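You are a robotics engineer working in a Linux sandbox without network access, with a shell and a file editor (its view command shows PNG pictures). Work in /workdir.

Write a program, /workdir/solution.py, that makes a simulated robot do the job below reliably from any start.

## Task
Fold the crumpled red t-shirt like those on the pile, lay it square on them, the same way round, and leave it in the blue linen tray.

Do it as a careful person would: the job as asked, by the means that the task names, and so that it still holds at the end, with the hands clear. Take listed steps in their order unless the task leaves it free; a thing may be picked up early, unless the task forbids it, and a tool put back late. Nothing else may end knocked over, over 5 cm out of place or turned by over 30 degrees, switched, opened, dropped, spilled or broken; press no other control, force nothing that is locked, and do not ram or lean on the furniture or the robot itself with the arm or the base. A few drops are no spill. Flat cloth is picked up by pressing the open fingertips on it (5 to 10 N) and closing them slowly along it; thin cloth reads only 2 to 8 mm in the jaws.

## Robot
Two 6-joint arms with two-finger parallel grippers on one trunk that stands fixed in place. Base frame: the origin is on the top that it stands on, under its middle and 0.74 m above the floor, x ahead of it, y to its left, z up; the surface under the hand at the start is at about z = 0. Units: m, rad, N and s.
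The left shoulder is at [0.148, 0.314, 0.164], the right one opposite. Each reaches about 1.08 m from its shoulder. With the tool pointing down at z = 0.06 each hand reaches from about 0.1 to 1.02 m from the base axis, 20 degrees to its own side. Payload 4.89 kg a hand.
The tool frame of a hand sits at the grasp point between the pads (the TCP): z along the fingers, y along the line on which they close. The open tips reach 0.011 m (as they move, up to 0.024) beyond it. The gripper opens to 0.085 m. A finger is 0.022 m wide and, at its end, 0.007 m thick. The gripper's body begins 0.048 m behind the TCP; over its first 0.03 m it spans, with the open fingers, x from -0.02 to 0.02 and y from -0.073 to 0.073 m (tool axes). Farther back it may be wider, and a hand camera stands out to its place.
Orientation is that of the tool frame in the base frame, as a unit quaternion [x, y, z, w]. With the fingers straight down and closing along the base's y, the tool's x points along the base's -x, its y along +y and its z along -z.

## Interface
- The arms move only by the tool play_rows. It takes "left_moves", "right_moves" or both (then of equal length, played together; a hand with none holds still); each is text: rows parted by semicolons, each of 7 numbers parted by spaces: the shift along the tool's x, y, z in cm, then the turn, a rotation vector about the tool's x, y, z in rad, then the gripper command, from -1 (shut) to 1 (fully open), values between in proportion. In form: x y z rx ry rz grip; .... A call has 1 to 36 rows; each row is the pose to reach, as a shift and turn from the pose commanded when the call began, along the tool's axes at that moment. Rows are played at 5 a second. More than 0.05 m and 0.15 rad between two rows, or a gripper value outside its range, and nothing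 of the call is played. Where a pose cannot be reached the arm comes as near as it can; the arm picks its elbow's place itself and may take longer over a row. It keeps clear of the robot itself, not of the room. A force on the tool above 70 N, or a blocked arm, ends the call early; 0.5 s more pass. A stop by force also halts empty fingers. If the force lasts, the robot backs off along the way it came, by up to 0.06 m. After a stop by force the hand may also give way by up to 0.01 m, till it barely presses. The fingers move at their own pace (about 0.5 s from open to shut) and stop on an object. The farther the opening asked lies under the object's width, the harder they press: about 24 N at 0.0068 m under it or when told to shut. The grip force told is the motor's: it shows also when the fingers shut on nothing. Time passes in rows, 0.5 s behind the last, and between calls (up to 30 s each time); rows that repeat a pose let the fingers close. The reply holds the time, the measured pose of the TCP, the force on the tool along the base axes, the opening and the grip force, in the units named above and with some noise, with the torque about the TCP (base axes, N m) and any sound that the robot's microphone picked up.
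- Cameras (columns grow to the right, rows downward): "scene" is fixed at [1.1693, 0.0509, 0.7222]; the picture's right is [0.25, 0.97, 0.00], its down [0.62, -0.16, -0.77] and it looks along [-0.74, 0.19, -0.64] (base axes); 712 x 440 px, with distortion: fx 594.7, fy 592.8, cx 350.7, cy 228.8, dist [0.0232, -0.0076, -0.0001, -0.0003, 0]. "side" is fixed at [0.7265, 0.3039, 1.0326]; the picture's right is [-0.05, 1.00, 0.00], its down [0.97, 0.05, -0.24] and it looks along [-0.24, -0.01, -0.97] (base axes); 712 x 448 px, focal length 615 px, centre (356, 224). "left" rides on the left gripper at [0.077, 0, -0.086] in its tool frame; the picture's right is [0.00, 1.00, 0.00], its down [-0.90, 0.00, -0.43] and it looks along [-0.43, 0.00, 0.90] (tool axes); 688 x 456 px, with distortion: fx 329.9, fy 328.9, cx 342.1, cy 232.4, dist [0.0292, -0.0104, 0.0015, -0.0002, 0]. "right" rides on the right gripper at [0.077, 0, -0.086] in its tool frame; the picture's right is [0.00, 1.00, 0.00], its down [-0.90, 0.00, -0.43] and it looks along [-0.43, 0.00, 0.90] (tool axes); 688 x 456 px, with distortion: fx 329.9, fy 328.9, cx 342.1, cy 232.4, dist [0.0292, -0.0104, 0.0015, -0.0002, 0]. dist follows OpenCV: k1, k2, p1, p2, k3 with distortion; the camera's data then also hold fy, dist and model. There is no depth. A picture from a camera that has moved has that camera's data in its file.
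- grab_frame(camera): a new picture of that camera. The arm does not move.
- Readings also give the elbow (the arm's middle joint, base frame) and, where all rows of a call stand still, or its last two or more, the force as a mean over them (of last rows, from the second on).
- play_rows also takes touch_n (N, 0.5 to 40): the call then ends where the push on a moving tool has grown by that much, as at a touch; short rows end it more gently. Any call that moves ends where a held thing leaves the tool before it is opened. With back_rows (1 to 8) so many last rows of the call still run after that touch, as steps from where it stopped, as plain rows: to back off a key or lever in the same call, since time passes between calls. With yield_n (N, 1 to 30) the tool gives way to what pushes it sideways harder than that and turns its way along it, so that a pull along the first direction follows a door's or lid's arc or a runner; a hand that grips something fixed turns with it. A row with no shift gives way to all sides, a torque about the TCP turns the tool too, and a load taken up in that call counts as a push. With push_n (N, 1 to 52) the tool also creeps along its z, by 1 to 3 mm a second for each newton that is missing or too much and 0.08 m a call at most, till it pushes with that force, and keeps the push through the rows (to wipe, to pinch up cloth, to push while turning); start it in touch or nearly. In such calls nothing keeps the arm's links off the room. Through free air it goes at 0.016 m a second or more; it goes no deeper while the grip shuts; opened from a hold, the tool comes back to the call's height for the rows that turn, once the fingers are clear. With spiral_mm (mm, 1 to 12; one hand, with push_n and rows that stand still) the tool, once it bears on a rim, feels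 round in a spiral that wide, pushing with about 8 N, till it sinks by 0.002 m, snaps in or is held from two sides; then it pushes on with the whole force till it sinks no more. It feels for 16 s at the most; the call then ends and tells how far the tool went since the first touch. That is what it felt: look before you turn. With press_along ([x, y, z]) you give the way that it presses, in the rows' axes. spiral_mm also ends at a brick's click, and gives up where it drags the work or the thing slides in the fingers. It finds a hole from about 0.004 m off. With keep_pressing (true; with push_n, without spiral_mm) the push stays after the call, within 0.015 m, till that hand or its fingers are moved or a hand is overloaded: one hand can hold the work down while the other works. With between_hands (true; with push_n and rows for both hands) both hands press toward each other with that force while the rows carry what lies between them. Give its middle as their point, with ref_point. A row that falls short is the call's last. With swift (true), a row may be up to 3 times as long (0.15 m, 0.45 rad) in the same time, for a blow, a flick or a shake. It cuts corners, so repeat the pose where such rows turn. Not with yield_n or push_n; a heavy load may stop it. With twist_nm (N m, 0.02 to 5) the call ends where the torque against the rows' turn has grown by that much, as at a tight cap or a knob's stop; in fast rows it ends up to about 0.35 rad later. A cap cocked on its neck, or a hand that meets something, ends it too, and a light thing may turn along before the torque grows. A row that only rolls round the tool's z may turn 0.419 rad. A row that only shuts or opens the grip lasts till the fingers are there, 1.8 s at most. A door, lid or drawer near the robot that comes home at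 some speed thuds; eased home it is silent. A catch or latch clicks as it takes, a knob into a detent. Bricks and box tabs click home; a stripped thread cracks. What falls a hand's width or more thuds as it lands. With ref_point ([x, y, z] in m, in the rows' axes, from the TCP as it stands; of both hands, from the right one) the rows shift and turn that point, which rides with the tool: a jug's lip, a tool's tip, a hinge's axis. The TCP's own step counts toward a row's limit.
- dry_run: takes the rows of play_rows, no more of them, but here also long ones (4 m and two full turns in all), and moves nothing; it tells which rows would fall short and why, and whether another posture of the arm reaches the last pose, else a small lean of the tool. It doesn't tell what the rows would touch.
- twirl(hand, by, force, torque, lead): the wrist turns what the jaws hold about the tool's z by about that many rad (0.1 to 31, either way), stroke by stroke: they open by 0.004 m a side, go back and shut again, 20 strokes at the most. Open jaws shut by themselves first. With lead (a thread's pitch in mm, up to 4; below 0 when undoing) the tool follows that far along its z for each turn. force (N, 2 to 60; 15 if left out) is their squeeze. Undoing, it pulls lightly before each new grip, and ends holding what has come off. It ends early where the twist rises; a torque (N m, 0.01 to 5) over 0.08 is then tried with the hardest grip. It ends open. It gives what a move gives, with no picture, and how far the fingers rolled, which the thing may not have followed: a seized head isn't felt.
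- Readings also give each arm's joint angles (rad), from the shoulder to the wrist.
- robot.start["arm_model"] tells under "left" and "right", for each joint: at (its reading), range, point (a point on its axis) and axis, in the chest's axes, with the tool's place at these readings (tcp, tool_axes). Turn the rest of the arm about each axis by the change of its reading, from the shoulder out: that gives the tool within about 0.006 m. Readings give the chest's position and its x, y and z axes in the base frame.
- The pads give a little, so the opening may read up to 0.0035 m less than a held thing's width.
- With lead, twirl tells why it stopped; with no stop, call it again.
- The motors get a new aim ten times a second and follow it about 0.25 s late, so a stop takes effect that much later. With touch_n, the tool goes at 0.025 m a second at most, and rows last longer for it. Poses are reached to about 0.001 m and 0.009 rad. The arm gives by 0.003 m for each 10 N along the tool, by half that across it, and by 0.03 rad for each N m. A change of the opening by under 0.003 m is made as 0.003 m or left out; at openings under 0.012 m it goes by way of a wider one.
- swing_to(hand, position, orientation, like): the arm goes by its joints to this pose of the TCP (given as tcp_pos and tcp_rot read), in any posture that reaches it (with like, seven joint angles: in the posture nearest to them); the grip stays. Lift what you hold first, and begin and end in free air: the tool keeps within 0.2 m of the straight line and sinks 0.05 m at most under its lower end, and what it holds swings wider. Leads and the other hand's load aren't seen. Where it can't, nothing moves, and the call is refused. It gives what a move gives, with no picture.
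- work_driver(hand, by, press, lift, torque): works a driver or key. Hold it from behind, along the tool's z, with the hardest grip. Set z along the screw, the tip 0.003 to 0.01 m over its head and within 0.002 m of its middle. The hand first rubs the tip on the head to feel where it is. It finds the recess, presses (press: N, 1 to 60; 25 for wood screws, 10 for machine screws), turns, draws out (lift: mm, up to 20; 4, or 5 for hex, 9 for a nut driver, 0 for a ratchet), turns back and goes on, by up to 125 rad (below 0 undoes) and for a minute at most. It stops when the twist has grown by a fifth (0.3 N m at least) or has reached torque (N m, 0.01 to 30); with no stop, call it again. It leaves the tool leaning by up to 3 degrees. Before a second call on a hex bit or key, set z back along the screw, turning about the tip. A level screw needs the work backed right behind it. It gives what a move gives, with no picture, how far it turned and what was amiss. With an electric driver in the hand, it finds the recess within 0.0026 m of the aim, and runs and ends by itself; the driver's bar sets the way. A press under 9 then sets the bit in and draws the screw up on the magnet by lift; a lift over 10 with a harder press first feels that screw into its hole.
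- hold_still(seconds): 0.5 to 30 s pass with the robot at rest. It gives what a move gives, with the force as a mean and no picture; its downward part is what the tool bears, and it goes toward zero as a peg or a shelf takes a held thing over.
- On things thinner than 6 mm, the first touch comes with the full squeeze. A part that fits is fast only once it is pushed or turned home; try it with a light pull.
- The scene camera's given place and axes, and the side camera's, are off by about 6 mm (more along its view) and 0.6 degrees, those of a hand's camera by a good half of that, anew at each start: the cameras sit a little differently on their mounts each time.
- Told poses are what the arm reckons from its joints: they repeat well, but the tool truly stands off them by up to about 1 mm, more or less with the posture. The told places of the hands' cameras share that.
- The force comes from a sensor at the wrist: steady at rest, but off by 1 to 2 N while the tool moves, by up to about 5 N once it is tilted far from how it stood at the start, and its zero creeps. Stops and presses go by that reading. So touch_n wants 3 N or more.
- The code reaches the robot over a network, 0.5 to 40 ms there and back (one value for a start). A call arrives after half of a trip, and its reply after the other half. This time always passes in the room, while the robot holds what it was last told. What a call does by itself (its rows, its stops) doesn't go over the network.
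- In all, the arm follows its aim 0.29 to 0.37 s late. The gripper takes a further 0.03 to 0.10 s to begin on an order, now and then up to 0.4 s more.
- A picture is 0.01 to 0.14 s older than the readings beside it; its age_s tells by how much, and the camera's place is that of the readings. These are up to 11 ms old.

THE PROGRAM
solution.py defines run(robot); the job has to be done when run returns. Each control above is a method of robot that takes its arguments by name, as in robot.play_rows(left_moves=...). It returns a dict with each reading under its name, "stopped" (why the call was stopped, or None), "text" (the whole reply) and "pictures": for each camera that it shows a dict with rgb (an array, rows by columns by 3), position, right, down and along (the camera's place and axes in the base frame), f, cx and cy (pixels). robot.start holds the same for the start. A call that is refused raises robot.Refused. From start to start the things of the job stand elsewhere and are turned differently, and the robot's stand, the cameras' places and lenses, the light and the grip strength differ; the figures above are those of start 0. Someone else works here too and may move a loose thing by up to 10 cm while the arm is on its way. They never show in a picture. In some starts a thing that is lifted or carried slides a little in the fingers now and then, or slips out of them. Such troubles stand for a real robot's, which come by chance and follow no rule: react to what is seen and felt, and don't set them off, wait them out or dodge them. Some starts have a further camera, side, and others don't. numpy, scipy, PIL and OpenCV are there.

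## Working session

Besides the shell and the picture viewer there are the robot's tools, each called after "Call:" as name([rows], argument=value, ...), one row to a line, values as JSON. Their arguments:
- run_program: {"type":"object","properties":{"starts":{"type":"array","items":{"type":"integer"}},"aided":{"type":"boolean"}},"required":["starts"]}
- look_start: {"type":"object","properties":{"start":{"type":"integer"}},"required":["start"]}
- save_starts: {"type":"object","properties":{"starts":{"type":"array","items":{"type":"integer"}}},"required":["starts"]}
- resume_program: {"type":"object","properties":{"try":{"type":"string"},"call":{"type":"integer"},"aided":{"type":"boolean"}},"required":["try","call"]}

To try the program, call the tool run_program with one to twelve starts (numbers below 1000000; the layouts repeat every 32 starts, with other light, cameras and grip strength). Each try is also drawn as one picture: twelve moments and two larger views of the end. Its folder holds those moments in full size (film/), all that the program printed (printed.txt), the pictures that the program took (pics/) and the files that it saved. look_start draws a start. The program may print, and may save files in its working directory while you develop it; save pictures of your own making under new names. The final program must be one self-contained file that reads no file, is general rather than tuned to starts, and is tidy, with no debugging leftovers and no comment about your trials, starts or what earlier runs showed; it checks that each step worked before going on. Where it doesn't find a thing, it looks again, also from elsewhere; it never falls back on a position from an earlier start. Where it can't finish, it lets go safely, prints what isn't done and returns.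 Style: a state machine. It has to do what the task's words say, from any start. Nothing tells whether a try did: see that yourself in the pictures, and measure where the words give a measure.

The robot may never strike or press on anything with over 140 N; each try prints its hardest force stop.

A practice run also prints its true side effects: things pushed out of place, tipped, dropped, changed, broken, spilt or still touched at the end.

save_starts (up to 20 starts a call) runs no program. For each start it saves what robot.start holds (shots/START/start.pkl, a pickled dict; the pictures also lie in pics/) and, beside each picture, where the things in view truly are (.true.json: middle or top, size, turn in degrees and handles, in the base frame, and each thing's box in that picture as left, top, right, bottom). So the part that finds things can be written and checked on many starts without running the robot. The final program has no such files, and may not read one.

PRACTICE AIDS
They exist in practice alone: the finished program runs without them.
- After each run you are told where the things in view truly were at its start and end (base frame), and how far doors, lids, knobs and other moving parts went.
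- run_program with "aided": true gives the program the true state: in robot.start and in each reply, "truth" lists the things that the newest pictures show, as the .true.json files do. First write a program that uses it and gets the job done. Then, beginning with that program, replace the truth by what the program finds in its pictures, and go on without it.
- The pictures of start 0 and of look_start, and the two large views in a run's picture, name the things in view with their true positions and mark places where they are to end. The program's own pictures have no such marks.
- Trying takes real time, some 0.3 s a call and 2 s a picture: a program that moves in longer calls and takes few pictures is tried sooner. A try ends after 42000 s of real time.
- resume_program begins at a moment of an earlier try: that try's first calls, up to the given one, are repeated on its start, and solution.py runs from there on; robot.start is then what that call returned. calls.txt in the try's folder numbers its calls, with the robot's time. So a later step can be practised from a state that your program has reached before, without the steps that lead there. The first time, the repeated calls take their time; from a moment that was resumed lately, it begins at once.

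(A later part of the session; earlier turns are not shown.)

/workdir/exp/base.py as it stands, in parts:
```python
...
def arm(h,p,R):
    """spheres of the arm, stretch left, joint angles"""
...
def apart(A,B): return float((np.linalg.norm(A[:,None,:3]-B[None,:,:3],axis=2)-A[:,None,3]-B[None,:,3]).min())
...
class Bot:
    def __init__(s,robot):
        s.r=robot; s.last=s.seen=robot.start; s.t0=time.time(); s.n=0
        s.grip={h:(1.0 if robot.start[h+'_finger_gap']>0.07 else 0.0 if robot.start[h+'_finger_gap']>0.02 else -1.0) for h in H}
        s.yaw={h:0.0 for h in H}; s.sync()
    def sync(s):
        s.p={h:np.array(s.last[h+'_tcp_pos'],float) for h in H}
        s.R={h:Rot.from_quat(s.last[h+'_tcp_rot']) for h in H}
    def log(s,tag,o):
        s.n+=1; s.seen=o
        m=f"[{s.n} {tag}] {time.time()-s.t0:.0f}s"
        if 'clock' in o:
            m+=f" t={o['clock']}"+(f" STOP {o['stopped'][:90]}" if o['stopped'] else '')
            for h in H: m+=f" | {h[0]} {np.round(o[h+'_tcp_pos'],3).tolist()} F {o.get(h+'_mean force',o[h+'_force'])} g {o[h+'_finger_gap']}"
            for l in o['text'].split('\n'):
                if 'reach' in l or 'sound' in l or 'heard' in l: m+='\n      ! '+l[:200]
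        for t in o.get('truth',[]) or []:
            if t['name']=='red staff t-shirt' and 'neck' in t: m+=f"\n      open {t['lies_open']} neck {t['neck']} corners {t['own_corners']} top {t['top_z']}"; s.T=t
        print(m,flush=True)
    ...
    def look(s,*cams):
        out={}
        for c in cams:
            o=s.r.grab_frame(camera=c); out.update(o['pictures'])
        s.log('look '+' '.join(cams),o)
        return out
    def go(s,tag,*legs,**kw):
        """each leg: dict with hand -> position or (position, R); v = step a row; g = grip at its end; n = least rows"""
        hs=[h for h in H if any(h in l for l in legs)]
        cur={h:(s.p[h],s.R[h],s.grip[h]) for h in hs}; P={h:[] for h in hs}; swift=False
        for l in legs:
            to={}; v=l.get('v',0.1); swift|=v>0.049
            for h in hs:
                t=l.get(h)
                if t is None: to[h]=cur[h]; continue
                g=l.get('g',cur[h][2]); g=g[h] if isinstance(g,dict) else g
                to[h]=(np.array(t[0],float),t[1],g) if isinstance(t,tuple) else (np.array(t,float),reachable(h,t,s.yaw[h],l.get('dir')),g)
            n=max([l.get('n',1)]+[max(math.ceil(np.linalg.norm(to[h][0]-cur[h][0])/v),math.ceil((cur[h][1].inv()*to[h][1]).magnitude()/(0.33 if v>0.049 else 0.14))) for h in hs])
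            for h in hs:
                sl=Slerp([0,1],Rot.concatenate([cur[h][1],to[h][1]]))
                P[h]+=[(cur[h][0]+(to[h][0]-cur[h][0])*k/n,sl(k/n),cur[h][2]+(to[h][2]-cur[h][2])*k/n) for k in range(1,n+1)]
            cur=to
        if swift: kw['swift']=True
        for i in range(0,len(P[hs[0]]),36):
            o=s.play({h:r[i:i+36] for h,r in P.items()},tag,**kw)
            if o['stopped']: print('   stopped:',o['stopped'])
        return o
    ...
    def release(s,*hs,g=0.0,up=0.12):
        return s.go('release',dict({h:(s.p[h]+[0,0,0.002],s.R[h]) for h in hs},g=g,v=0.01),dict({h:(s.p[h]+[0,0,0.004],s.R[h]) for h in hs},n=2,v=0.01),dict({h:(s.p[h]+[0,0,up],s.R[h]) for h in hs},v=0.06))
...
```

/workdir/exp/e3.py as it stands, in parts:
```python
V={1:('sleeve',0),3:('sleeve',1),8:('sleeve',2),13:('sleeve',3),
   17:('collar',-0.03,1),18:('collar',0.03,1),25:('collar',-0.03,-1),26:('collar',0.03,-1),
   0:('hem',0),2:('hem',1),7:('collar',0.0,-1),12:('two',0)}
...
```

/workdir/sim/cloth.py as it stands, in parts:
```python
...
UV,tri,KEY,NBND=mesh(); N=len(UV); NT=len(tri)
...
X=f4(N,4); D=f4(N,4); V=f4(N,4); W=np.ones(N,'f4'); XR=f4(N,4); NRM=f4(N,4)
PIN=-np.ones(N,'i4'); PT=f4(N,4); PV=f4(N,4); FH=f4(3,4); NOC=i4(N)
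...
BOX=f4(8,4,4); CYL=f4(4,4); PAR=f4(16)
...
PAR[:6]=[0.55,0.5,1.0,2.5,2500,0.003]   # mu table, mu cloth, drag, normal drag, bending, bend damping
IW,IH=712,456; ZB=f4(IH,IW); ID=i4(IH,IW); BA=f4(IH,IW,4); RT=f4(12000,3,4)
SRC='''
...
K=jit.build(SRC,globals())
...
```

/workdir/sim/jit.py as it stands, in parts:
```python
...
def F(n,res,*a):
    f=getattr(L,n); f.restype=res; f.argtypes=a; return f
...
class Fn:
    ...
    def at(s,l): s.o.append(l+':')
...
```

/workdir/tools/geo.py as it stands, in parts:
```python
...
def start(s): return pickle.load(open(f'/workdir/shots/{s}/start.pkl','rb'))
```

View /workdir/view/o.jpg

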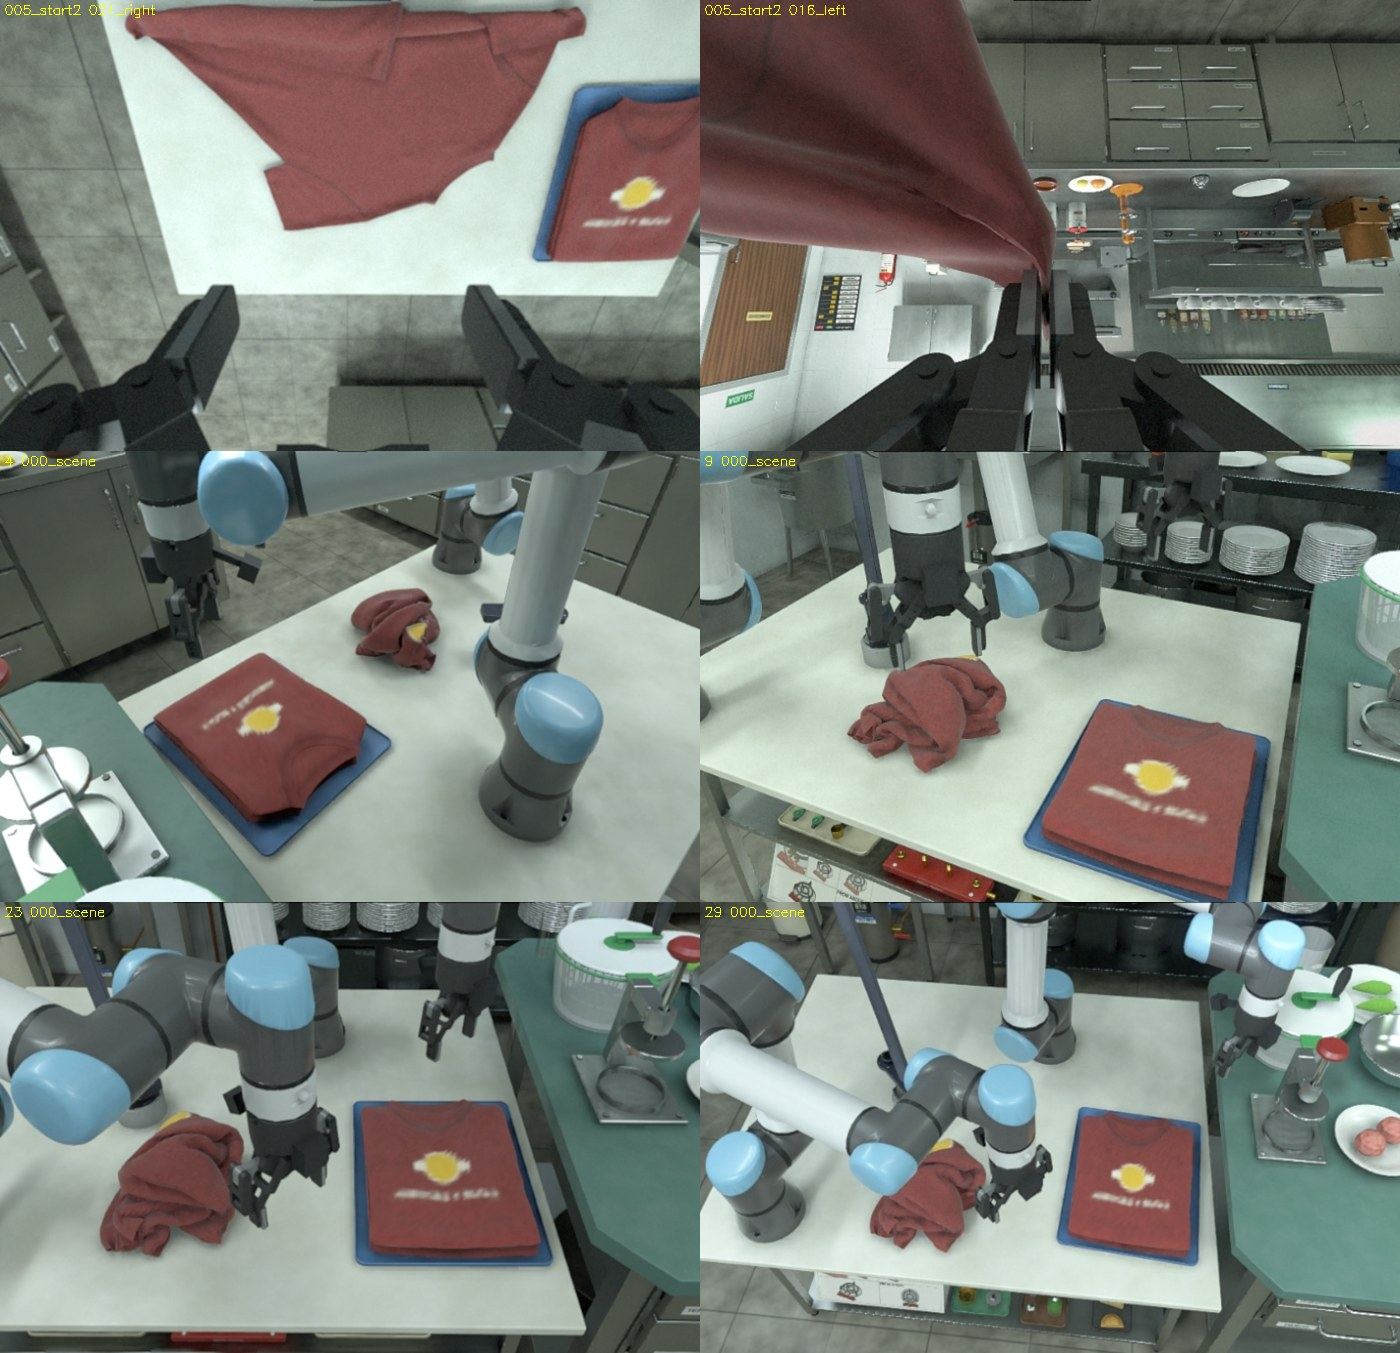

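```bash
cd /workdir/sim; cat > world.py <<'E'
"""Stand-in for the robot and the room, on the quick cloth model."""
import sys, os, json, pickle, math, glob, time, numpy as np, cv2
from scipy.spatial.transform import Rotation as Rot, Slerp
import cloth as C
from cloth import X,V,W,PIN,PT,NOC,UV,tri,K,BOX,CNT,CYL,FH
ns={}; exec(open('/workdir/exp/base.py').read(),ns); arm,apart,tipf=ns['arm'],ns['apart'],ns['tip']
H=('left','right'); CAM=np.array([[0,1,0],[-0.9027,0,-0.4303],[-0.4303,0,0.9027]]).T
RED=(150,72,74)
def texture(front):
    t=np.zeros((700,760,3),np.uint8); t[:]=RED; P=lambda x,y:(int(380+x*1000),int(y*1000))
    if front:
        cv2.rectangle(t,P(-.055,.478),P(.055,.498),(215,220,205),-1); cv2.circle(t,P(0,.488),38,(215,220,205),-1); cv2.circle(t,P(0,.488),32,(215,190,75),-1)
        for x in np.arange(-.092,.09,.0125): cv2.rectangle(t,P(x,.417),P(x+.007,.433),(200,190,180),-1)
        cv2.ellipse(t,P(0,.675),(73,90),0,180,360,(125,60,62),3)
    for s in(-1,1): cv2.line(t,P(s*.242,.412),P(s*.2,.618),(115,62,64),2)
    return t
TEX=[texture(0),texture(1)]
def boxtris(c,ax,h,n=1):
    out=[]; g=np.linspace(-1,1,n+1)
    for a in range(3):
        b,d=(a+1)%3,(a+2)%3
        for s in(-1,1):
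            p=lambda i,j:c+ax[a]*h[a]*s+ax[b]*h[b]*g[i]+ax[d]*h[d]*g[j]
            for i in range(n):
                for j in range(n): out+=[[p(i,j),p(i+1,j),p(i+1,j+1)],[p(i,j),p(i+1,j+1),p(i,j+1)]]
    return np.array(out)
def axes(a): return np.array([[math.cos(a),math.sin(a),0],[-math.sin(a),math.cos(a),0],[0,0,1]])
class World:
    class Refused(Exception): pass
    def __init__(s,st,out=None,slip=0.0):
        s.rg=rg=np.random.default_rng(st); s.st=st; s.out=out; s.slip=slip; s.notes=[]; s.frames=[]; s.t=0.0; s.npic=0; s.asleep=0
        base=pickle.load(open(f'/workdir/shots/{st%32}/start.pkl','rb'))
        th=sum([json.load(open(g))['things'] for g in glob.glob(f'/workdir/shots/{st%32}/pics/*.true.json')],[])
        p=max([x for x in th if x['name']=='folded staff t-shirt'],key=lambda x:x['centre'][2]); heap=[x for x in th if x['name']=='red staff t-shirt'][0]['centre']
        s.pile=np.array(p['centre'][:2]+[0.]); s.pa=axes(math.radians(p['yaw']-90)); A=s.ta=axes(-math.pi/4 if p['yaw']<70 else 0.)
        u,w,_=A@s.pile; far=u+rg.uniform(0.215,0.27); far=max(far,0.79) if p['yaw']>70 else far; left=w+rg.uniform(0.18,0.2)
        s.boxes=[(A[0]*(far-0.465)+A[1]*(left-0.59)+[0,0,-0.02],A,np.array([0.465,0.59,0.02]),(222,230,220),14),(s.pile+[0,0,0.0045],s.pa,np.array([0.195,0.16,0.0045]),(85,120,170),3),
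                 (s.pile+s.pa[0]*0.015+[0,0,0.025],s.pa,np.array([0.171,0.143,0.018]),RED,3),(np.array([0,0,-0.84]),np.eye(3),np.array([3,3,0.1]),(130,135,128),16),
                 (A[0]*(far-0.55)+A[1]*(left+0.41)+[0,0,-0.3],A,np.array([0.6,0.35,0.4]),(100,140,130),8)]
        for k,(c,ax,h,_,_) in enumerate(s.boxes): BOX[k,0,:3]=c; BOX[k,1:3,:3]=ax[:2]; BOX[k,3,:3]=h
        CNT[3]=len(s.boxes); CYL[:3]=[[0.06,0.42,0.24,0.075],[0.06,-0.42,0.24,0.075],[0,0,0.3,0.035]]
        T=[boxtris(c,ax,h,n) for c,ax,h,_,n in s.boxes]; s.col=np.vstack([np.tile(b[3],(len(t),1)) for b,t in zip(s.boxes,T)]); s.static=np.vstack(T)
        o=np.array([[-.143,.303],[.143,.303],[.143,.64],[.073,.675],[0,.66],[-.073,.675],[-.143,.64]]); s.puv=np.array([[[0,.45],o[k],o[(k+1)%7]] for k in range(7)])
        s.ptri=s.pile+(0.489-s.puv[...,1:])*s.pa[0]+s.puv[...,:1]*s.pa[1]+[0,0,0.0435]
        s.cams={k:{a:b for a,b in v.items() if a!='rgb'}|{'shape':v['rgb'].shape[:2]} for k,v in base['pictures'].items()}
        s.err={k:(rg.normal(0,0.002 if k in H else 0.0035,3),Rot.from_rotvec(rg.normal(0,0.0035 if k in H else 0.006,3))) for k in s.cams}
        s.gain=rg.uniform(0.7,1.1)*rg.uniform(0.94,1.06,3)
        s.p={h:np.array(base[h+'_tcp_pos'],float) for h in H}; s.R={h:Rot.from_quat(base[h+'_tcp_rot']) for h in H}
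        s.gap={h:0.085 for h in H}; s.g={h:1.0 for h in H}; s.hold={h:None for h in H}; s.F={h:np.zeros(3) for h in H}; s.base=base
        s.crumple(heap); s.start=dict(base,**s.reply(None)); s.start['pictures']={c:s.picture(c) for c in s.cams}
    def crumple(s,at):
        f=f'/workdir/sim/heaps/{s.st}.npy'; rg=s.rg; PIN[:]=-1; W[:]=1; NOC[:]=0; V[:]=0; C.XR[:]=9
        if os.path.exists(f): X[:]=np.load(f); return
        rg=np.random.default_rng(s.st+999); a=rg.uniform(0,6.28); q=(UV-[0,0.34])@axes(a)[:2,:2]; n=CNT[3]; keep=BOX[0].copy(); BOX[0,3,:2]=5; CNT[3]=1; cy=CYL.copy(); CYL[:]=9
        X[:,0]=0.5+0.03*np.sin(q[:,0]*14+a); X[:,1]=q[:,0]*0.95; X[:,2]=q[:,1]+0.5; i=np.argmin(np.linalg.norm(q-[rg.uniform(-.15,.15),rg.uniform(.1,.3)],axis=1)); PIN[i]=2; W[i]=0; PT[i]=X[i]
        d=C.PAR[2]; C.PAR[2]=5
        for k in range(120): K['step'](10)
        for k in range(400):
            PT[i,2]-=0.004; PT[i,:2]+=0.002*np.array([math.cos(k*0.06+a),math.sin(k*0.05)]); K['step'](10)
            if PT[i,2]<0.13: break
        PIN[:]=-1; W[:]=1
        for k in range(100): K['step'](10)
        X[:,:2]+=np.array(at[:2])-(X[:,:2].min(0)+X[:,:2].max(0))/2; C.PAR[2]=d; CNT[3]=n; BOX[0]=keep; CYL[:]=cy; V[:]=0
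        for k in range(60): K['step'](10)
        os.makedirs('/workdir/sim/heaps',exist_ok=True); np.save(f,X)
    def note(s,m):
        if not s.notes or s.notes[-1][1][:14]!=m[:14]: s.notes.append((round(s.t,1),m))
    def render(s,pos,M,f,cx,cy,shape,own=None):
        h,w=shape; parts=[X[tri,:3],s.ptri,s.static]; col=[np.tile(RED,(len(tri)+7,1)),s.col]
        ang=np.linspace(0,2*math.pi,9); ring=np.cos(ang)[:,None]*M[:,0]+np.sin(ang)[:,None]*M[:,1]
        for k in H:
            S=arm(k,s.p[k],s.R[k])[0][:-3]; S=S[:-9] if own==k else S
            T=np.array([[[q[:3],q[:3]+ring[j]*q[3],q[:3]+ring[j+1]*q[3]] for j in range(8)] for q in S]).reshape(-1,3,3); parts.append(T); col.append(np.tile((150,155,155),(len(T),1)))
            A=s.R[k].as_matrix().T; tp=tipf(s.gap[k]/0.0425-1)
            for sg in(-1,1):
                for c,hh in(([0,sg*(s.gap[k]/2+0.0035),tp-0.019],[0.011,0.0035,0.019]),([0,sg*(s.gap[k]/2+0.012),tp-0.045],[0.012,0.009,0.02])):
                    parts.append(boxtris(s.p[k]+np.array(c)@A,A,hh)); col.append(np.tile((35,36,36),(12,1)))
        parts.append(boxtris(np.array([-0.03,0,0.4]),np.eye(3),[0.015,0.015,0.4],3)); col.append(np.tile((60,65,80),(108,1)))
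        T=np.vstack(parts); col=np.vstack(col).astype('f4'); q=(T-pos)@M; z=np.where(q[...,2]>0.012,1/np.maximum(q[...,2],1e-6),-1); n=len(T)
        C.RT[:n,:,0]=np.clip(q[...,0]*z*f+cx,-1e5,1e5); C.RT[:n,:,1]=np.clip(q[...,1]*z*f+cy,-1e5,1e5); C.RT[:n,:,2]=z; C.ZB[:]=0; C.ID[:]=n-1; K['raster'](n,w,h)
        I=C.ID[:h,:w]; B=C.BA[:h,:w,:3]; N=np.cross(T[:,1]-T[:,0],T[:,2]-T[:,0]); N/=np.linalg.norm(N,axis=1)[:,None]+1e-12; face=(N*(pos-T[:,0])).sum(1)>0; N[~face]*=-1
        im=col[I]; m=I<len(tri)+7; uv=(np.vstack([UV[tri],s.puv])[I[m]]*B[m][...,None]).sum(1); face[len(tri):]=True
        r,c=np.clip((uv[:,1]*1000).astype(int),0,699),np.clip((uv[:,0]*1000+380).astype(int),0,759)
        im[m]=np.where(face[I[m]][:,None],TEX[1][r,c],TEX[0][r,c]); im*=(0.68+0.32*N@[0.2,0.15,0.97])[I][...,None]
        d=1/np.maximum(C.ZB[:h,:w],0.2); im*=(1-np.clip((d-cv2.GaussianBlur(d,(0,0),3))*40,0,0.3))[...,None]
        return im
    def picture(s,c):
        k=dict(s.cams[c]); shape=k.pop('shape')
        if c in H: M=s.R[c].as_matrix()@CAM; pos=s.p[c]+s.R[c].apply([0.077,0,-0.086])
        else: M=np.array([k['right'],k['down'],k['along']]).T; pos=np.array(k['position'])
        k.update(position=pos.tolist(),right=M[:,0].tolist(),down=M[:,1].tolist(),along=M[:,2].tolist(),fy=k['f'],dist=[0.]*5)
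        e,r=s.err[c]; im=s.render(pos+M@e,M@r.as_matrix(),k['f'],k['cx'],k['cy'],shape,c)
        k['rgb']=np.clip(cv2.GaussianBlur(im*s.gain,(0,0),0.7)+s.rg.normal(0,2,im.shape),0,255).astype(np.uint8); return k
    def film(s,tag=''):
        if s.out is None: return
        t=np.array([0.45,0.08,0.15]); pos=t+s.ta[0]*1.1+s.ta[1]*-0.55+[0,0,1.0]; al=(t-pos)/np.linalg.norm(t-pos); rt=np.cross(al,[0,0,1]); rt/=np.linalg.norm(rt)
        im=s.render(pos,np.stack([rt,np.cross(al,rt),al],1),400,175,135,(250,350)).clip(0,255).astype(np.uint8)
        cv2.putText(im,f'{s.t:.1f} {tag}',(3,12),0,0.42,(255,255,0),1); s.frames.append(im)
    def top(s,c=None,f=560):
        c=np.array([0.45,0.08,0]) if c is None else c
        keep=dict(s.p); s.p={h:s.p[h]+[0,0,9] for h in H}
        im=s.render(c+[0,0,1.6],np.array([[0,-1,0],[-1,0,0],[0,0,-1.]]).T,f,175,125,(250,350)).clip(0,255).astype(np.uint8); s.p=keep
        return im
    def grab_frame(s,camera):
        if camera not in s.cams: raise s.Refused('no such camera')
        s.npic+=1; return {'pictures':{camera:s.picture(camera)},'stopped':None}
    def reply(s,stop,text=''):
        o={'stopped':stop,'text':text,'clock':round(s.t,1),'pictures':{}}
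        for h in H:
            o[h+'_tcp_pos']=s.p[h].round(4).tolist(); o[h+'_tcp_rot']=s.R[h].as_quat().round(4).tolist(); o[h+'_force']=(s.F[h]+s.rg.normal(0,0.4,3)).round(1).tolist(); o[h+'_finger_gap']=round(s.gap[h],4)
        return o
    def ground(s,p):
        for c,ax,h,_,_ in s.boxes[2::-1]:
            if (np.abs(ax[:2]@(p-c))<h[:2]).all(): return c[2]+h[2]
        return -0.74
    def drop(s,h):
        m=PIN==H.index(h); PIN[m]=-1; W[m]=1; s.hold[h]=None; s.free=s.t
    def tick(s,ms=20):
        s.t+=ms/1000; lost=False
        for k,h in enumerate(H):
            want=(s.g[h]+1)*0.0425; old=s.gap[h]; s.gap[h]=float(np.clip(want,old-0.17*ms/1000,old+0.17*ms/1000)); tp=tipf(s.gap[h]/0.0425-1); M=s.R[h].as_matrix()
            if s.hold[h] is None and s.gap[h]<old-1e-5 and want<0.004 and old>0.012:
                q=(X[:,:3]-s.p[h])@M; m=np.flatnonzero((np.abs(q[:,0])<0.017)&(np.abs(q[:,1])<old/2+0.006)&(q[:,2]>-0.03)&(q[:,2]<tp+0.009)&(PIN<0))
                if len(m):
                    a=q[m].copy(); b=a.copy(); b[:,1]*=0.08; b[:,2]=np.minimum(a[:,2]+0.024-tp,0.024)-np.clip(old/2-np.abs(a[:,1]),0,1)*0.9-0.002
                    s.hold[h]=(m,a,b,old); PIN[m]=k; W[m]=0
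            if s.hold[h] is not None:
                m,a,b,g0=s.hold[h]; s.gap[h]=max(s.gap[h],0.003)
                if s.gap[h]>old+1e-5 and s.gap[h]>0.012: s.drop(h)
                elif np.linalg.norm(s.F[h])>25 and s.p[h][2]>0.1 or (s.p[h][2]>0.15 and s.rg.random()<s.slip*ms/1000): s.drop(h); lost=True; s.note(f'slip {h} {np.linalg.norm(s.F[h]):.0f} N')
                else:
                    f=min(1,(g0-s.gap[h])/(g0-0.003)); PT[m,:3]=(a+(b-a)*f)@M.T+s.p[h]; PT[m,2]=np.maximum(PT[m,2],s.ground(s.p[h])+0.002)
        P=X[PIN>=0,:3]; NOC[:]=0
        if len(P): NOC[:]=np.linalg.norm(X[:,None,:3]-P[None],axis=2).min(1)<0.012
        moving=len(P) and np.abs(PT[PIN>=0]-X[PIN>=0]).max()>2e-5
        s.asleep=0 if moving or np.sort(np.abs(V).max(1))[-8]>0.012 or getattr(s,'free',0)>s.t-0.3 else s.asleep+1
        if s.asleep<10:
            FH[:]=0; K['step'](ms); s.busy=getattr(s,'busy',0)+ms/1000
            for k,h in enumerate(H): s.F[h]+=0.3*(-FH[k,:3]*(0.16/C.N)/C.DT/(ms/1000)*-1-s.F[h])
        return lost
    def check(s,h,p,R):
        S,sl,q=arm(h,p,R)
        if sl<0 or abs(q['q6'])>3.05 or q['q3']>2.86 or q['s5']<0.17 or q['r']<0.15: s.note(f"unreach {h} {np.round(p,2)} {sl:.3f} "+' '.join(f'{a}={b:.2f}' for a,b in q.items()))
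        body=S[S[:,3]>0.029][8:]
        for i,(c,ax,hh,_,_) in enumerate(s.boxes):
            d=(np.linalg.norm(np.maximum(np.abs((body[:,:3]-c)@ax.T)-hh,0),axis=1)-body[:,3]).min()
            if d<0: s.note(f'HIT box{i} {h} {d:.3f} at {np.round(p,2)}')
        d=np.hypot(S[:,0]+0.1*S[:,2],S[:,1])-S[:,3]-0.03
        if d.min()<0: s.note(f'HIT mast {h} {d.min():.3f}')
        t=p+R.apply([0,0,0.022])
        if t[2]<s.ground(t)-0.008: s.note(f'HIT tips {h} {t[2]-s.ground(t):.3f}')
        return S
    def hold_still(s,seconds):
        for k in range(int(seconds/0.02)): s.tick()
        return s.reply(None)
    def play_rows(s,left_moves=None,right_moves=None,swift=False,touch_n=None,**kw):
        path={}
        for h,m in zip(H,(left_moves,right_moves)):
            if not m: continue
            r=np.array([[float(x) for x in l.split()] for l in m.split(';')]); P=np.vstack([s.p[h],s.p[h]+s.R[h].apply(r[:,:3]/100)]); R=s.R[h]*Rot.from_rotvec(np.vstack([[0,0,0],r[:,3:6]])); f=3 if swift else 1
            if len(r)>36 or np.linalg.norm(np.diff(P,axis=0),axis=1).max()>0.05*f or (R[:-1].inv()*R[1:]).magnitude().max()>0.15*f or np.abs(r[:,6]).max()>1: raise s.Refused('rows')
            path[h]=(P,R,r[:,6]); n=len(r)
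        for k in range(1,n+1):
            d=apart(*[s.check(h,*((path[h][0][k],path[h][1][k]) if h in path else (s.p[h],s.R[h]))) for h in H])
            if d<0: s.note(f'HIT arms {d:.3f}')
        dur=np.full(n,0.2)
        if touch_n: dur=np.maximum(dur,np.max([np.linalg.norm(np.diff(P,axis=0),axis=1) for P,_,_ in path.values()],0)/0.025)
        ts=np.r_[0,np.cumsum(dur)]; sl={h:Slerp(ts,path[h][1]) for h in path}; end=ts[-1]; t=0; stop=None; F0={h:s.F[h].copy() for h in H}; kern=np.linspace(0.1,0.46,10)
        while t<end+0.5:
            t+=0.02; tt=np.clip(t-kern,0,end)
            for h,(P,R,g) in path.items():
                s.p[h]=np.array([np.interp(tt,ts,P[:,j]).mean() for j in range(3)]); s.R[h]=sl[h](tt.mean().clip(0,ts[-1]))
                s.g[h]=g[min(n-1,max(0,int(np.searchsorted(ts,min(max(t-0.08,0),end)))-1))]
            if s.tick() and not stop: stop='the held thing left the tool'; end=min(end,t)
            if touch_n and not stop and any(np.linalg.norm(s.F[h]-F0[h])>touch_n for h in path): stop='touch'; end=min(end,t)
            if s.out and s.t-getattr(s,'shot',-9)>getattr(s,'every',2.0): s.shot=s.t; s.film(getattr(s,'tag',''))
        return s.reply(stop)
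    def verdict(s):
        q=(X[:,:3]-s.pile)@s.pa.T; lo,hi=q.min(0),q.max(0); e=np.r_[-0.186-lo[0],hi[0]-0.186,-0.143-lo[1],hi[1]-0.143]*100
        m=np.zeros((500,500),np.uint8)
        for t in (q[tri,:2]*500+250).round().astype('i4'): cv2.fillConvexPoly(m,t,1)
        fill=m.sum()/250000/np.prod((hi-lo)[:2]); neck=q[np.argmin(np.linalg.norm(UV-[0,0.66],axis=1))]
        d=np.argmin(np.linalg.norm(UV[tri].mean(1)-[0,0.49],axis=1)); up=np.cross(q[tri[d,1]]-q[tri[d,0]],q[tri[d,2]]-q[tri[d,0]])[2]>0
        ok=np.abs(e).max()<2.5 and abs(e[0]+e[1])<2.5 and abs(e[2]+e[3])<2.5 and fill>0.87 and up and neck[0]<-0.14 and abs(neck[1])<0.03 and hi[2]<0.1
        return ok,f"edges(near far right left) {e.round(1)} fill {fill:.2f} neck {neck.round(3)} up {up} top {hi[2]:.3f}"
    def save(s,name,cols=5):
        f=s.frames+[np.zeros_like(s.frames[0])]*(-len(s.frames)%cols)
        cv2.imwrite(name,np.vstack([np.hstack(f[i:i+cols]) for i in range(0,len(f),cols)])[:,:,::-1],[1,85])
E
cat > t1.py <<'E'
from world import *
import io,contextlib
w=World(int(sys.argv[1]),out=1); w.every=1.6; b=ns['Bot'](w); b.log=lambda *a:None; t0=time.time()
key=lambda k:X[C.KEY[k],:3].astype(float)
def pinch(h,p): b.pinch(**{h:p},z=max(0.0215,0),n=1); print(w.hold[h] and len(w.hold[h][0]))
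b.go('c',dict(left=[0.35,0.5,0.4])); pinch('right',key(0))
b.go('lift',dict(right=[0.6,0.0,0.3]),dict(right=[0.5,0.1,0.87])); print(w.F)
b.go('lay',dict(right=[0.5,0.15,0.83]),dict(right=[0.5,-0.3,0.5],v=0.08))
pinch('left',key(10)); 
L=lambda x,z,ww,**k:dict(right=[x,-0.08-ww/2,z],left=[x,-0.08+ww/2,z],dir=0,**k)
b.go('lift',L(0.55,0.45,0.5),L(0.6,0.6,0.7),L(0.6,0.6,0.77,v=0.03)); print(w.F)
b.go('lay',L(0.75,0.5,0.77,v=0.08),L(0.3,0.04,0.77,v=0.07)); b.release('left','right'); w.frames.append(w.top())
print(w.t,time.time()-t0,w.notes); w.save('/workdir/view/o.jpg',4)
E
time python3 t1.py 2
```

```text
22
{'left': array([0., 0., 0.]), 'right': array([-0.02283628,  0.06120791, -1.28024332])}
None
{'left': array([0., 0., 0.]), 'right': array([-3.07094766e-02,  5.03872370e-04, -1.49513328e+00])}Traceback (most recent call last):
  File "/workdir/sim/t1.py", line 12, in <module>
    b.go('lay',L(0.75,0.5,0.77,v=0.08),L(0.3,0.04,0.77,v=0.07)); b.release('left','right'); w.frames.append(w.top())
                                                                                                            ~~~~~^^
  File "/workdir/sim/world.py", line 102, in top
    im=s.render(c+[0,0,1.6],np.array([[0,-1,0],[-1,0,0],[0,0,-1.]]).T,f,175,125,(250,350)).clip(0,255).astype(np.uint8); s.p=keep
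       ~~~~~~~~^^^^^^^^^^^^^^^^^^^^^^^^^^^^^^^^^^^^^^^^^^^^^^^^^^^^^^^^^^^^^^^^^^^^^^^^^^^
  File "/workdir/sim/world.py", line 80, in render
    C.RT[:n,:,0]=np.clip(q[...,0]*z*f+cx,-1e5,1e5); C.RT[:n,:,1]=np.clip(q[...,1]*z*f+cy,-1e5,1e5); C.RT[:n,:,2]=z; C.ZB[:]=0; C.ID[:]=n-1; K['raster'](n,w,h)
    ~~~~^^^^^^^^
ValueError: could not broadcast input array from shape (12841,3) into shape (12000,3)

real	0m13.310s
user	0m12.797s
sys	0m0.206s
```

View /workdir/view/o.jpg

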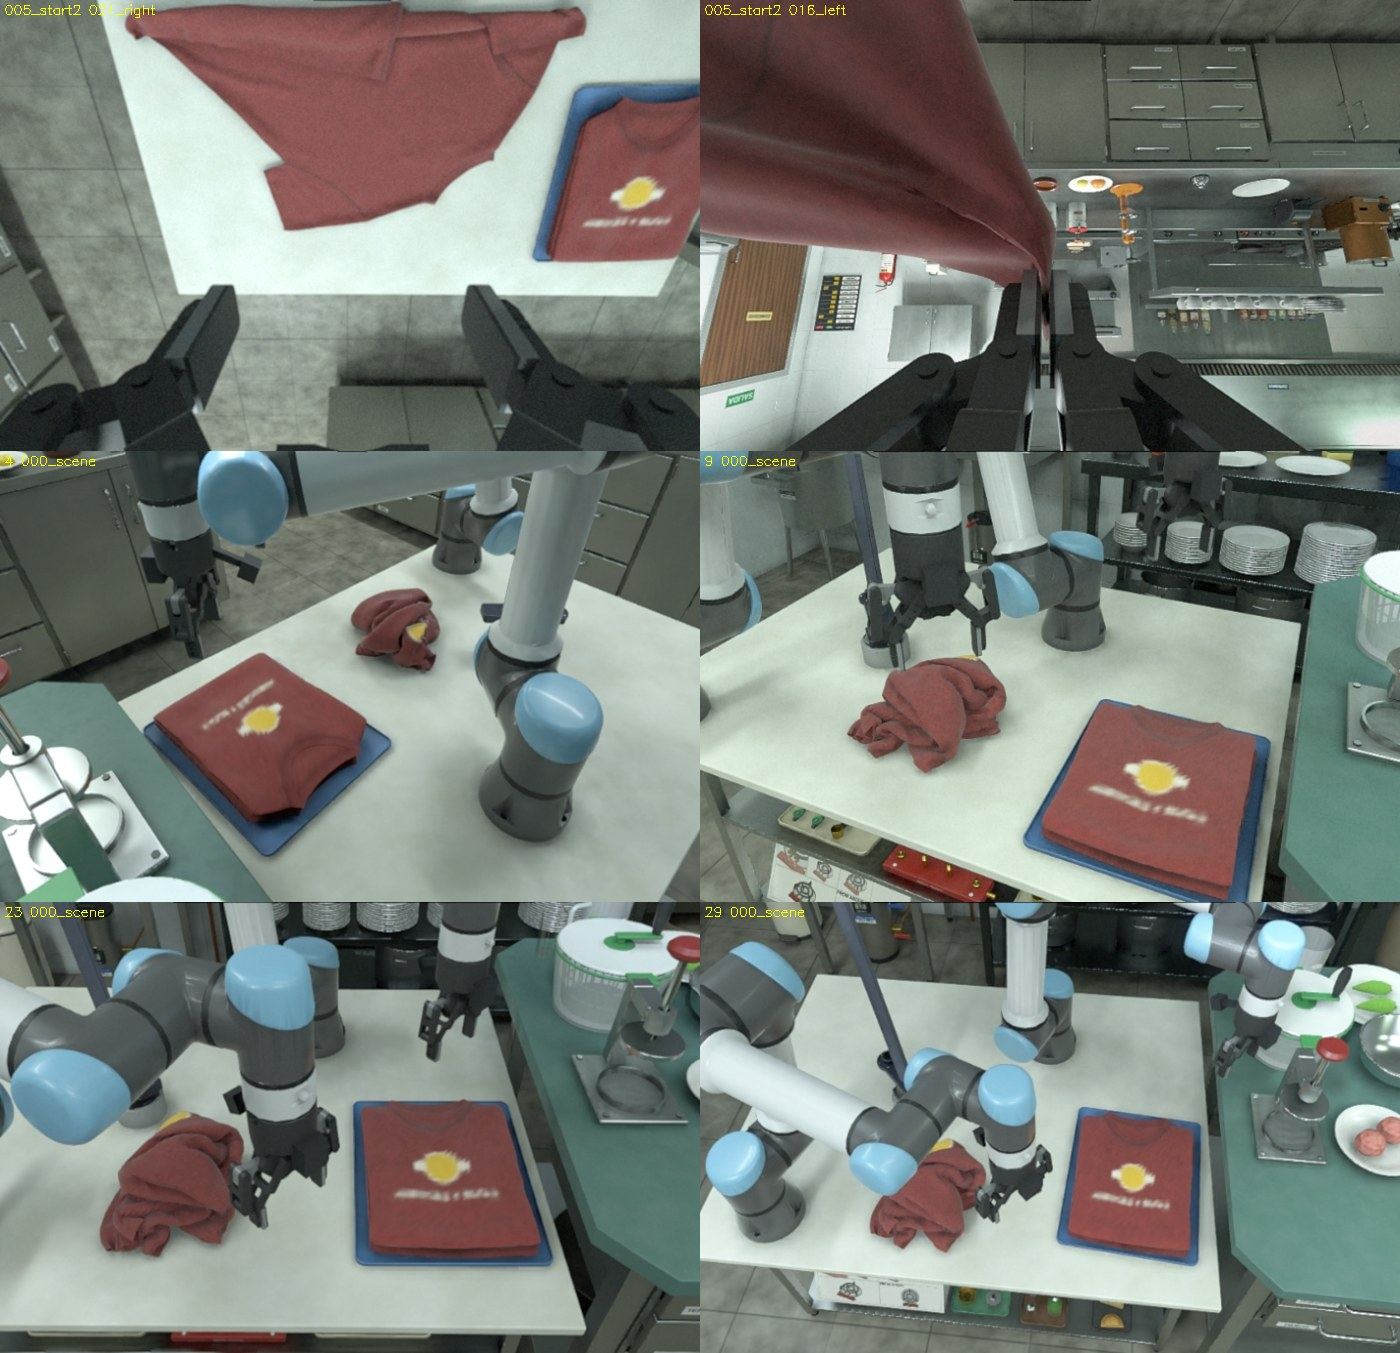

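```bash
cd /workdir/sim; sed -i 's/RT=f4(12000,3,4)/RT=f4(20000,3,4)/' cloth.py
python3 - <<'E'
import re
s=open('world.py').read()
s=s.replace("        keep=dict(s.p); s.p={h:s.p[h]+[0,0,9] for h in H}\n","").replace("(250,350)).clip(0,255).astype(np.uint8); s.p=keep","(250,350),'none').clip(0,255).astype(np.uint8)")
s=s.replace("        for k in H:\n            S=arm(k","        for k in (H if own!='none' else ()):\n            S=arm(k")
open('world.py','w').write(s)
E
cat > t2.py <<'E'
from world import *
w=World(int(sys.argv[1]),out=1); w.every=1.2; b=ns['Bot'](w); b.log=lambda *a:None; t0=time.time(); down=ns['down']
X[:,0]=0.45+UV[:,0]; X[:,1]=-0.4+UV[:,1]; X[:,2]=0.003; V[:]=0
def L(x,z,ww=0.61,yaw=1.57,yc=-0.08,**k):
    b.yaw={'left':yaw,'right':-yaw}; return dict(right=[x,yc-ww/2,z],left=[x,yc+ww/2,z],dir=0,**k)
b.go('c',L(0.59,0.15)); w.frames=[]; b.pinch(right=[0.593,-0.385],left=[0.593,0.225],n=1); print([w.hold[h] and len(w.hold[h][0]) for h in H])
b.go('lift',L(0.59,0.08,v=0.04),L(0.62,0.55,v=0.07)); print(w.F)
b.go('z',L(0.62,0.52,v=0.04),L(0.45,0.38,v=0.05),L(0.33,0.33,v=0.05),L(0.35,0.31,v=0.03),L(0.5,0.2,v=0.05),L(0.635,0.03,v=0.05)); b.release('left','right'); w.frames.append(w.top())
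d=X[np.argmin(np.linalg.norm(UV-[0,0.303],axis=1))]; m=np.abs(X[:,1]-d[1])<0.02; x0,x1=X[m,0].min(),X[m,0].max(); print(x0,x1,x1-x0,d)
def M(c,a,z,ww,**k):
    e=np.array([math.cos(a),math.sin(a),0]); b.yaw={'left':a-1.57,'right':a-1.57}; return dict(left=np.array([*c,z])+e*ww/2,right=np.array([*c,z])-e*ww/2,**k)
c=[(x0+x1)/2,d[1]]; ww=x1-x0-0.03
b.go('c',M(c,0,0.15,ww)); b.pinch(left=[x1-0.015,d[1]],right=[x0+0.015,d[1]],z=0.025,n=1); print([w.hold[h] and len(w.hold[h][0]) for h in H])
b.go('lift',M(c,0,0.45,ww,v=0.07),M([0.42,0.1],0.8,0.45,ww,v=0.06),M([0.36,0.38],1.57,0.45,ww,v=0.06))
P=w.pile
b.go('lay',M([P[0]-0.2,P[1]],1.57,0.45,ww,v=0.04),M([P[0]-0.05,P[1]],1.57,0.3,ww,v=0.05),M([P[0]+0.175,P[1]],1.57,0.075,ww,v=0.05));  b.release('left','right'); w.frames.append(w.top(P,1500))
print(w.t,time.time()-t0,w.notes,w.verdict()); w.save('/workdir/view/o.jpg',5)
E
time python3 t2.py 0
```

```text
[4, 4]
{'left': array([ 0.01049787, -0.83929021, -0.74195845]), 'right': array([-0.00870289,  0.84378648, -0.66968257])}
0.3748736 0.6506158 0.2757422 [ 0.50730485 -0.10078505  0.0025      0.        ]
[4, 5]
27.039999999999512 5.366899728775024 [] (np.False_, 'edges(near far right left) [0.4 1.6 6.  6.9] fill 0.86 neck [-0.177  0.002  0.013] up True top 0.108')
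real	0m8.039s
user	0m8.130s
sys	0m0.108s
```

View /workdir/view/o.jpg

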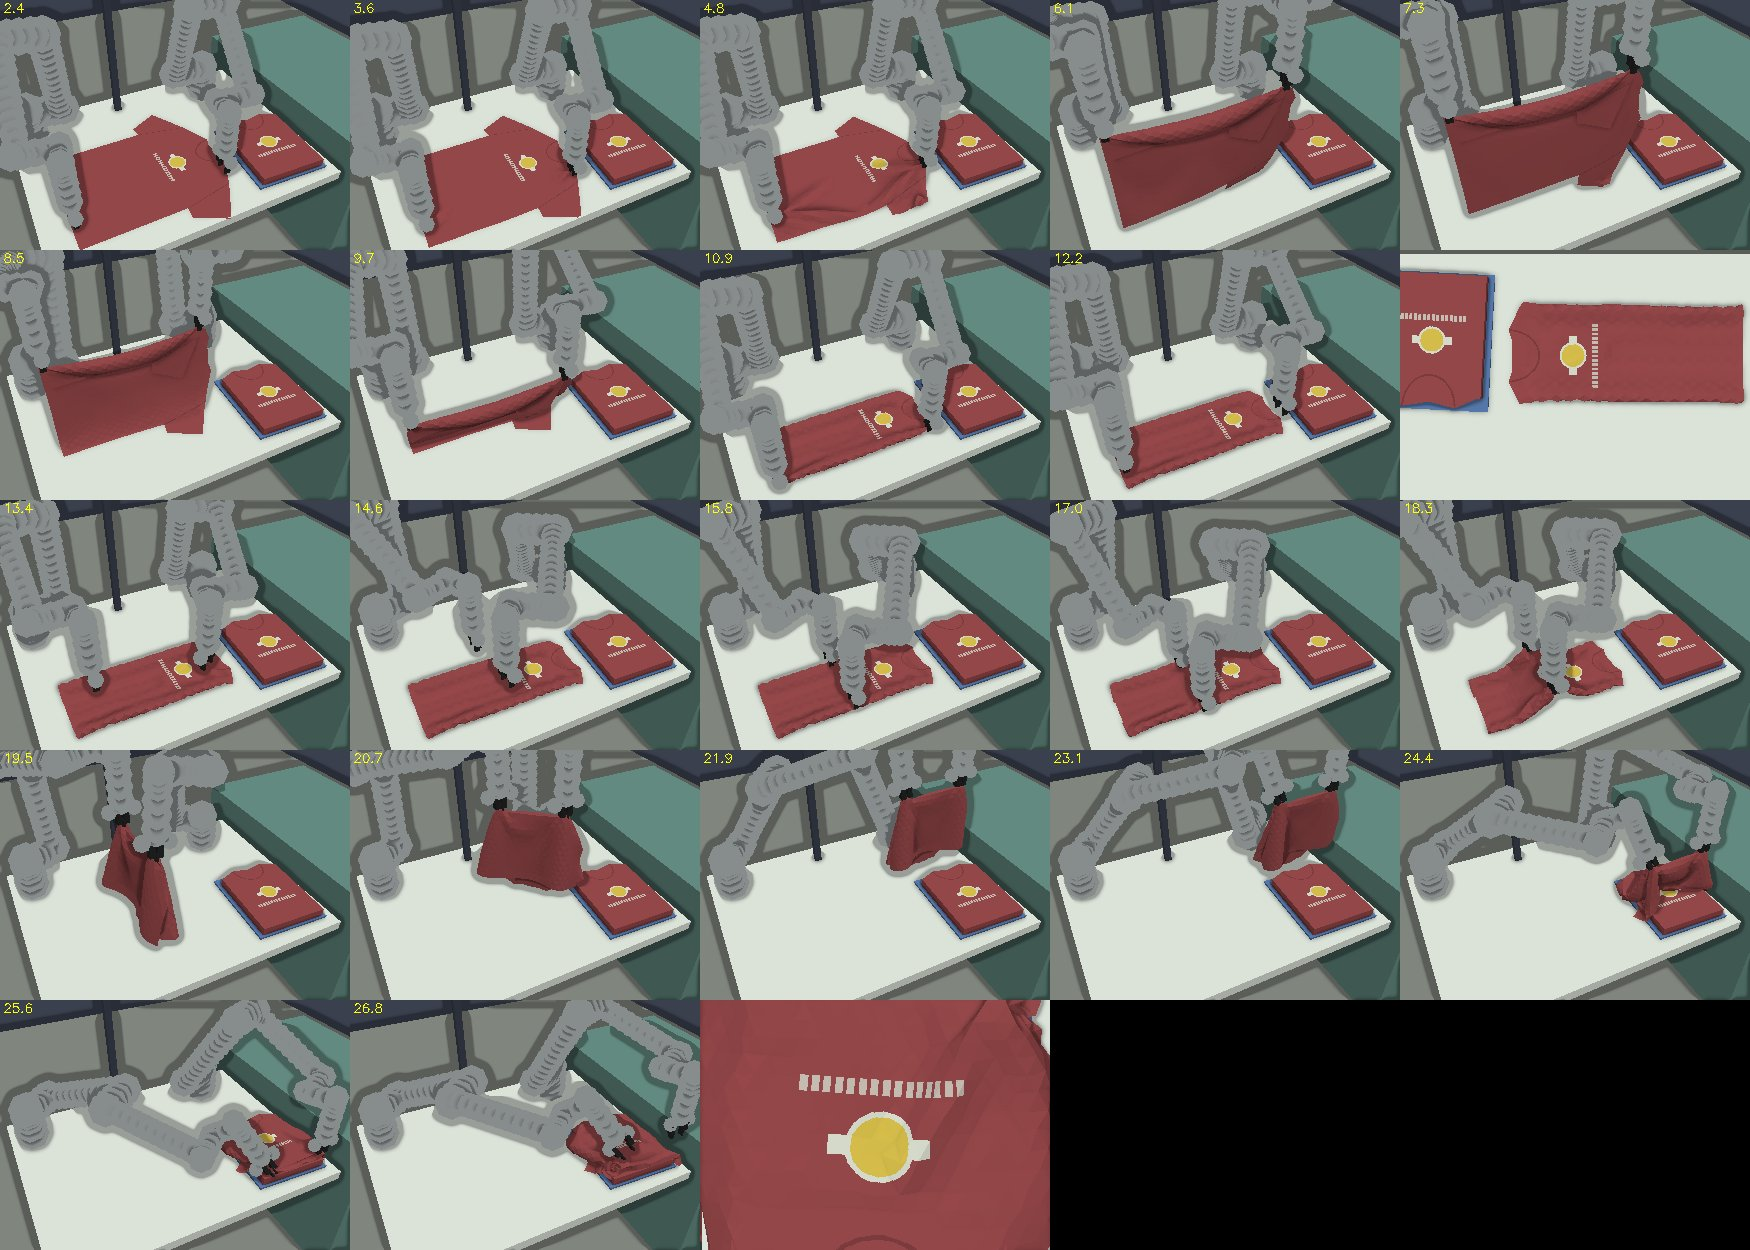

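```bash
cd /workdir; ls runs/005_start3/pics runs/005_start8/pics | tr '\n' ' '; python3 - <<'E'
import cv2,glob,numpy as np
fs=[sorted(glob.glob(f'runs/{r}/pics/*_scene.png'))[-1] for r in ('005_start3','005_start2','005_start0','005_start8')]
o=[]
for f in fs:
    im=cv2.imread(f); m=(im[...,2]>1.45*im[...,1].astype(float))&(im[...,2]>60)
    im=cv2.resize(im[60:400,0:480],None,fx=1.7,fy=1.7,interpolation=cv2.INTER_CUBIC); o.append((255*(im/255.)**0.7).astype('u1'))
cv2.imwrite('view/o.jpg',np.vstack([np.hstack(o[:2]),np.hstack(o[2:])]),[1,88])
E
```

```text
runs/005_start3/pics: 000_left.json 000_left.png 000_right.json 000_right.png 000_scene.json 000_scene.png 000_side.json 000_side.png 008_scene.json 008_scene.png 009_side.json 009_side.png 010_left.json 010_left.png 015_scene.json 015_scene.png 016_left.json 016_left.png 021_right.json 021_right.png 022_scene.json 022_scene.png 023_side.json 023_side.png  runs/005_start8/pics: 000_left.json 000_left.png 000_right.json 000_right.png 000_scene.json 000_scene.png 000_side.json 000_side.png 008_scene.json 008_scene.png 010_left.json 010_left.png 011_scene.json 011_scene.png 014_left.json 014_left.png 015_scene.json 015_scene.png 017_scene.json 017_scene.png 018_left.json 018_left.png 023_right.json 023_right.png 024_scene.json 024_scene.png 025_side.json 025_side.png 
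```

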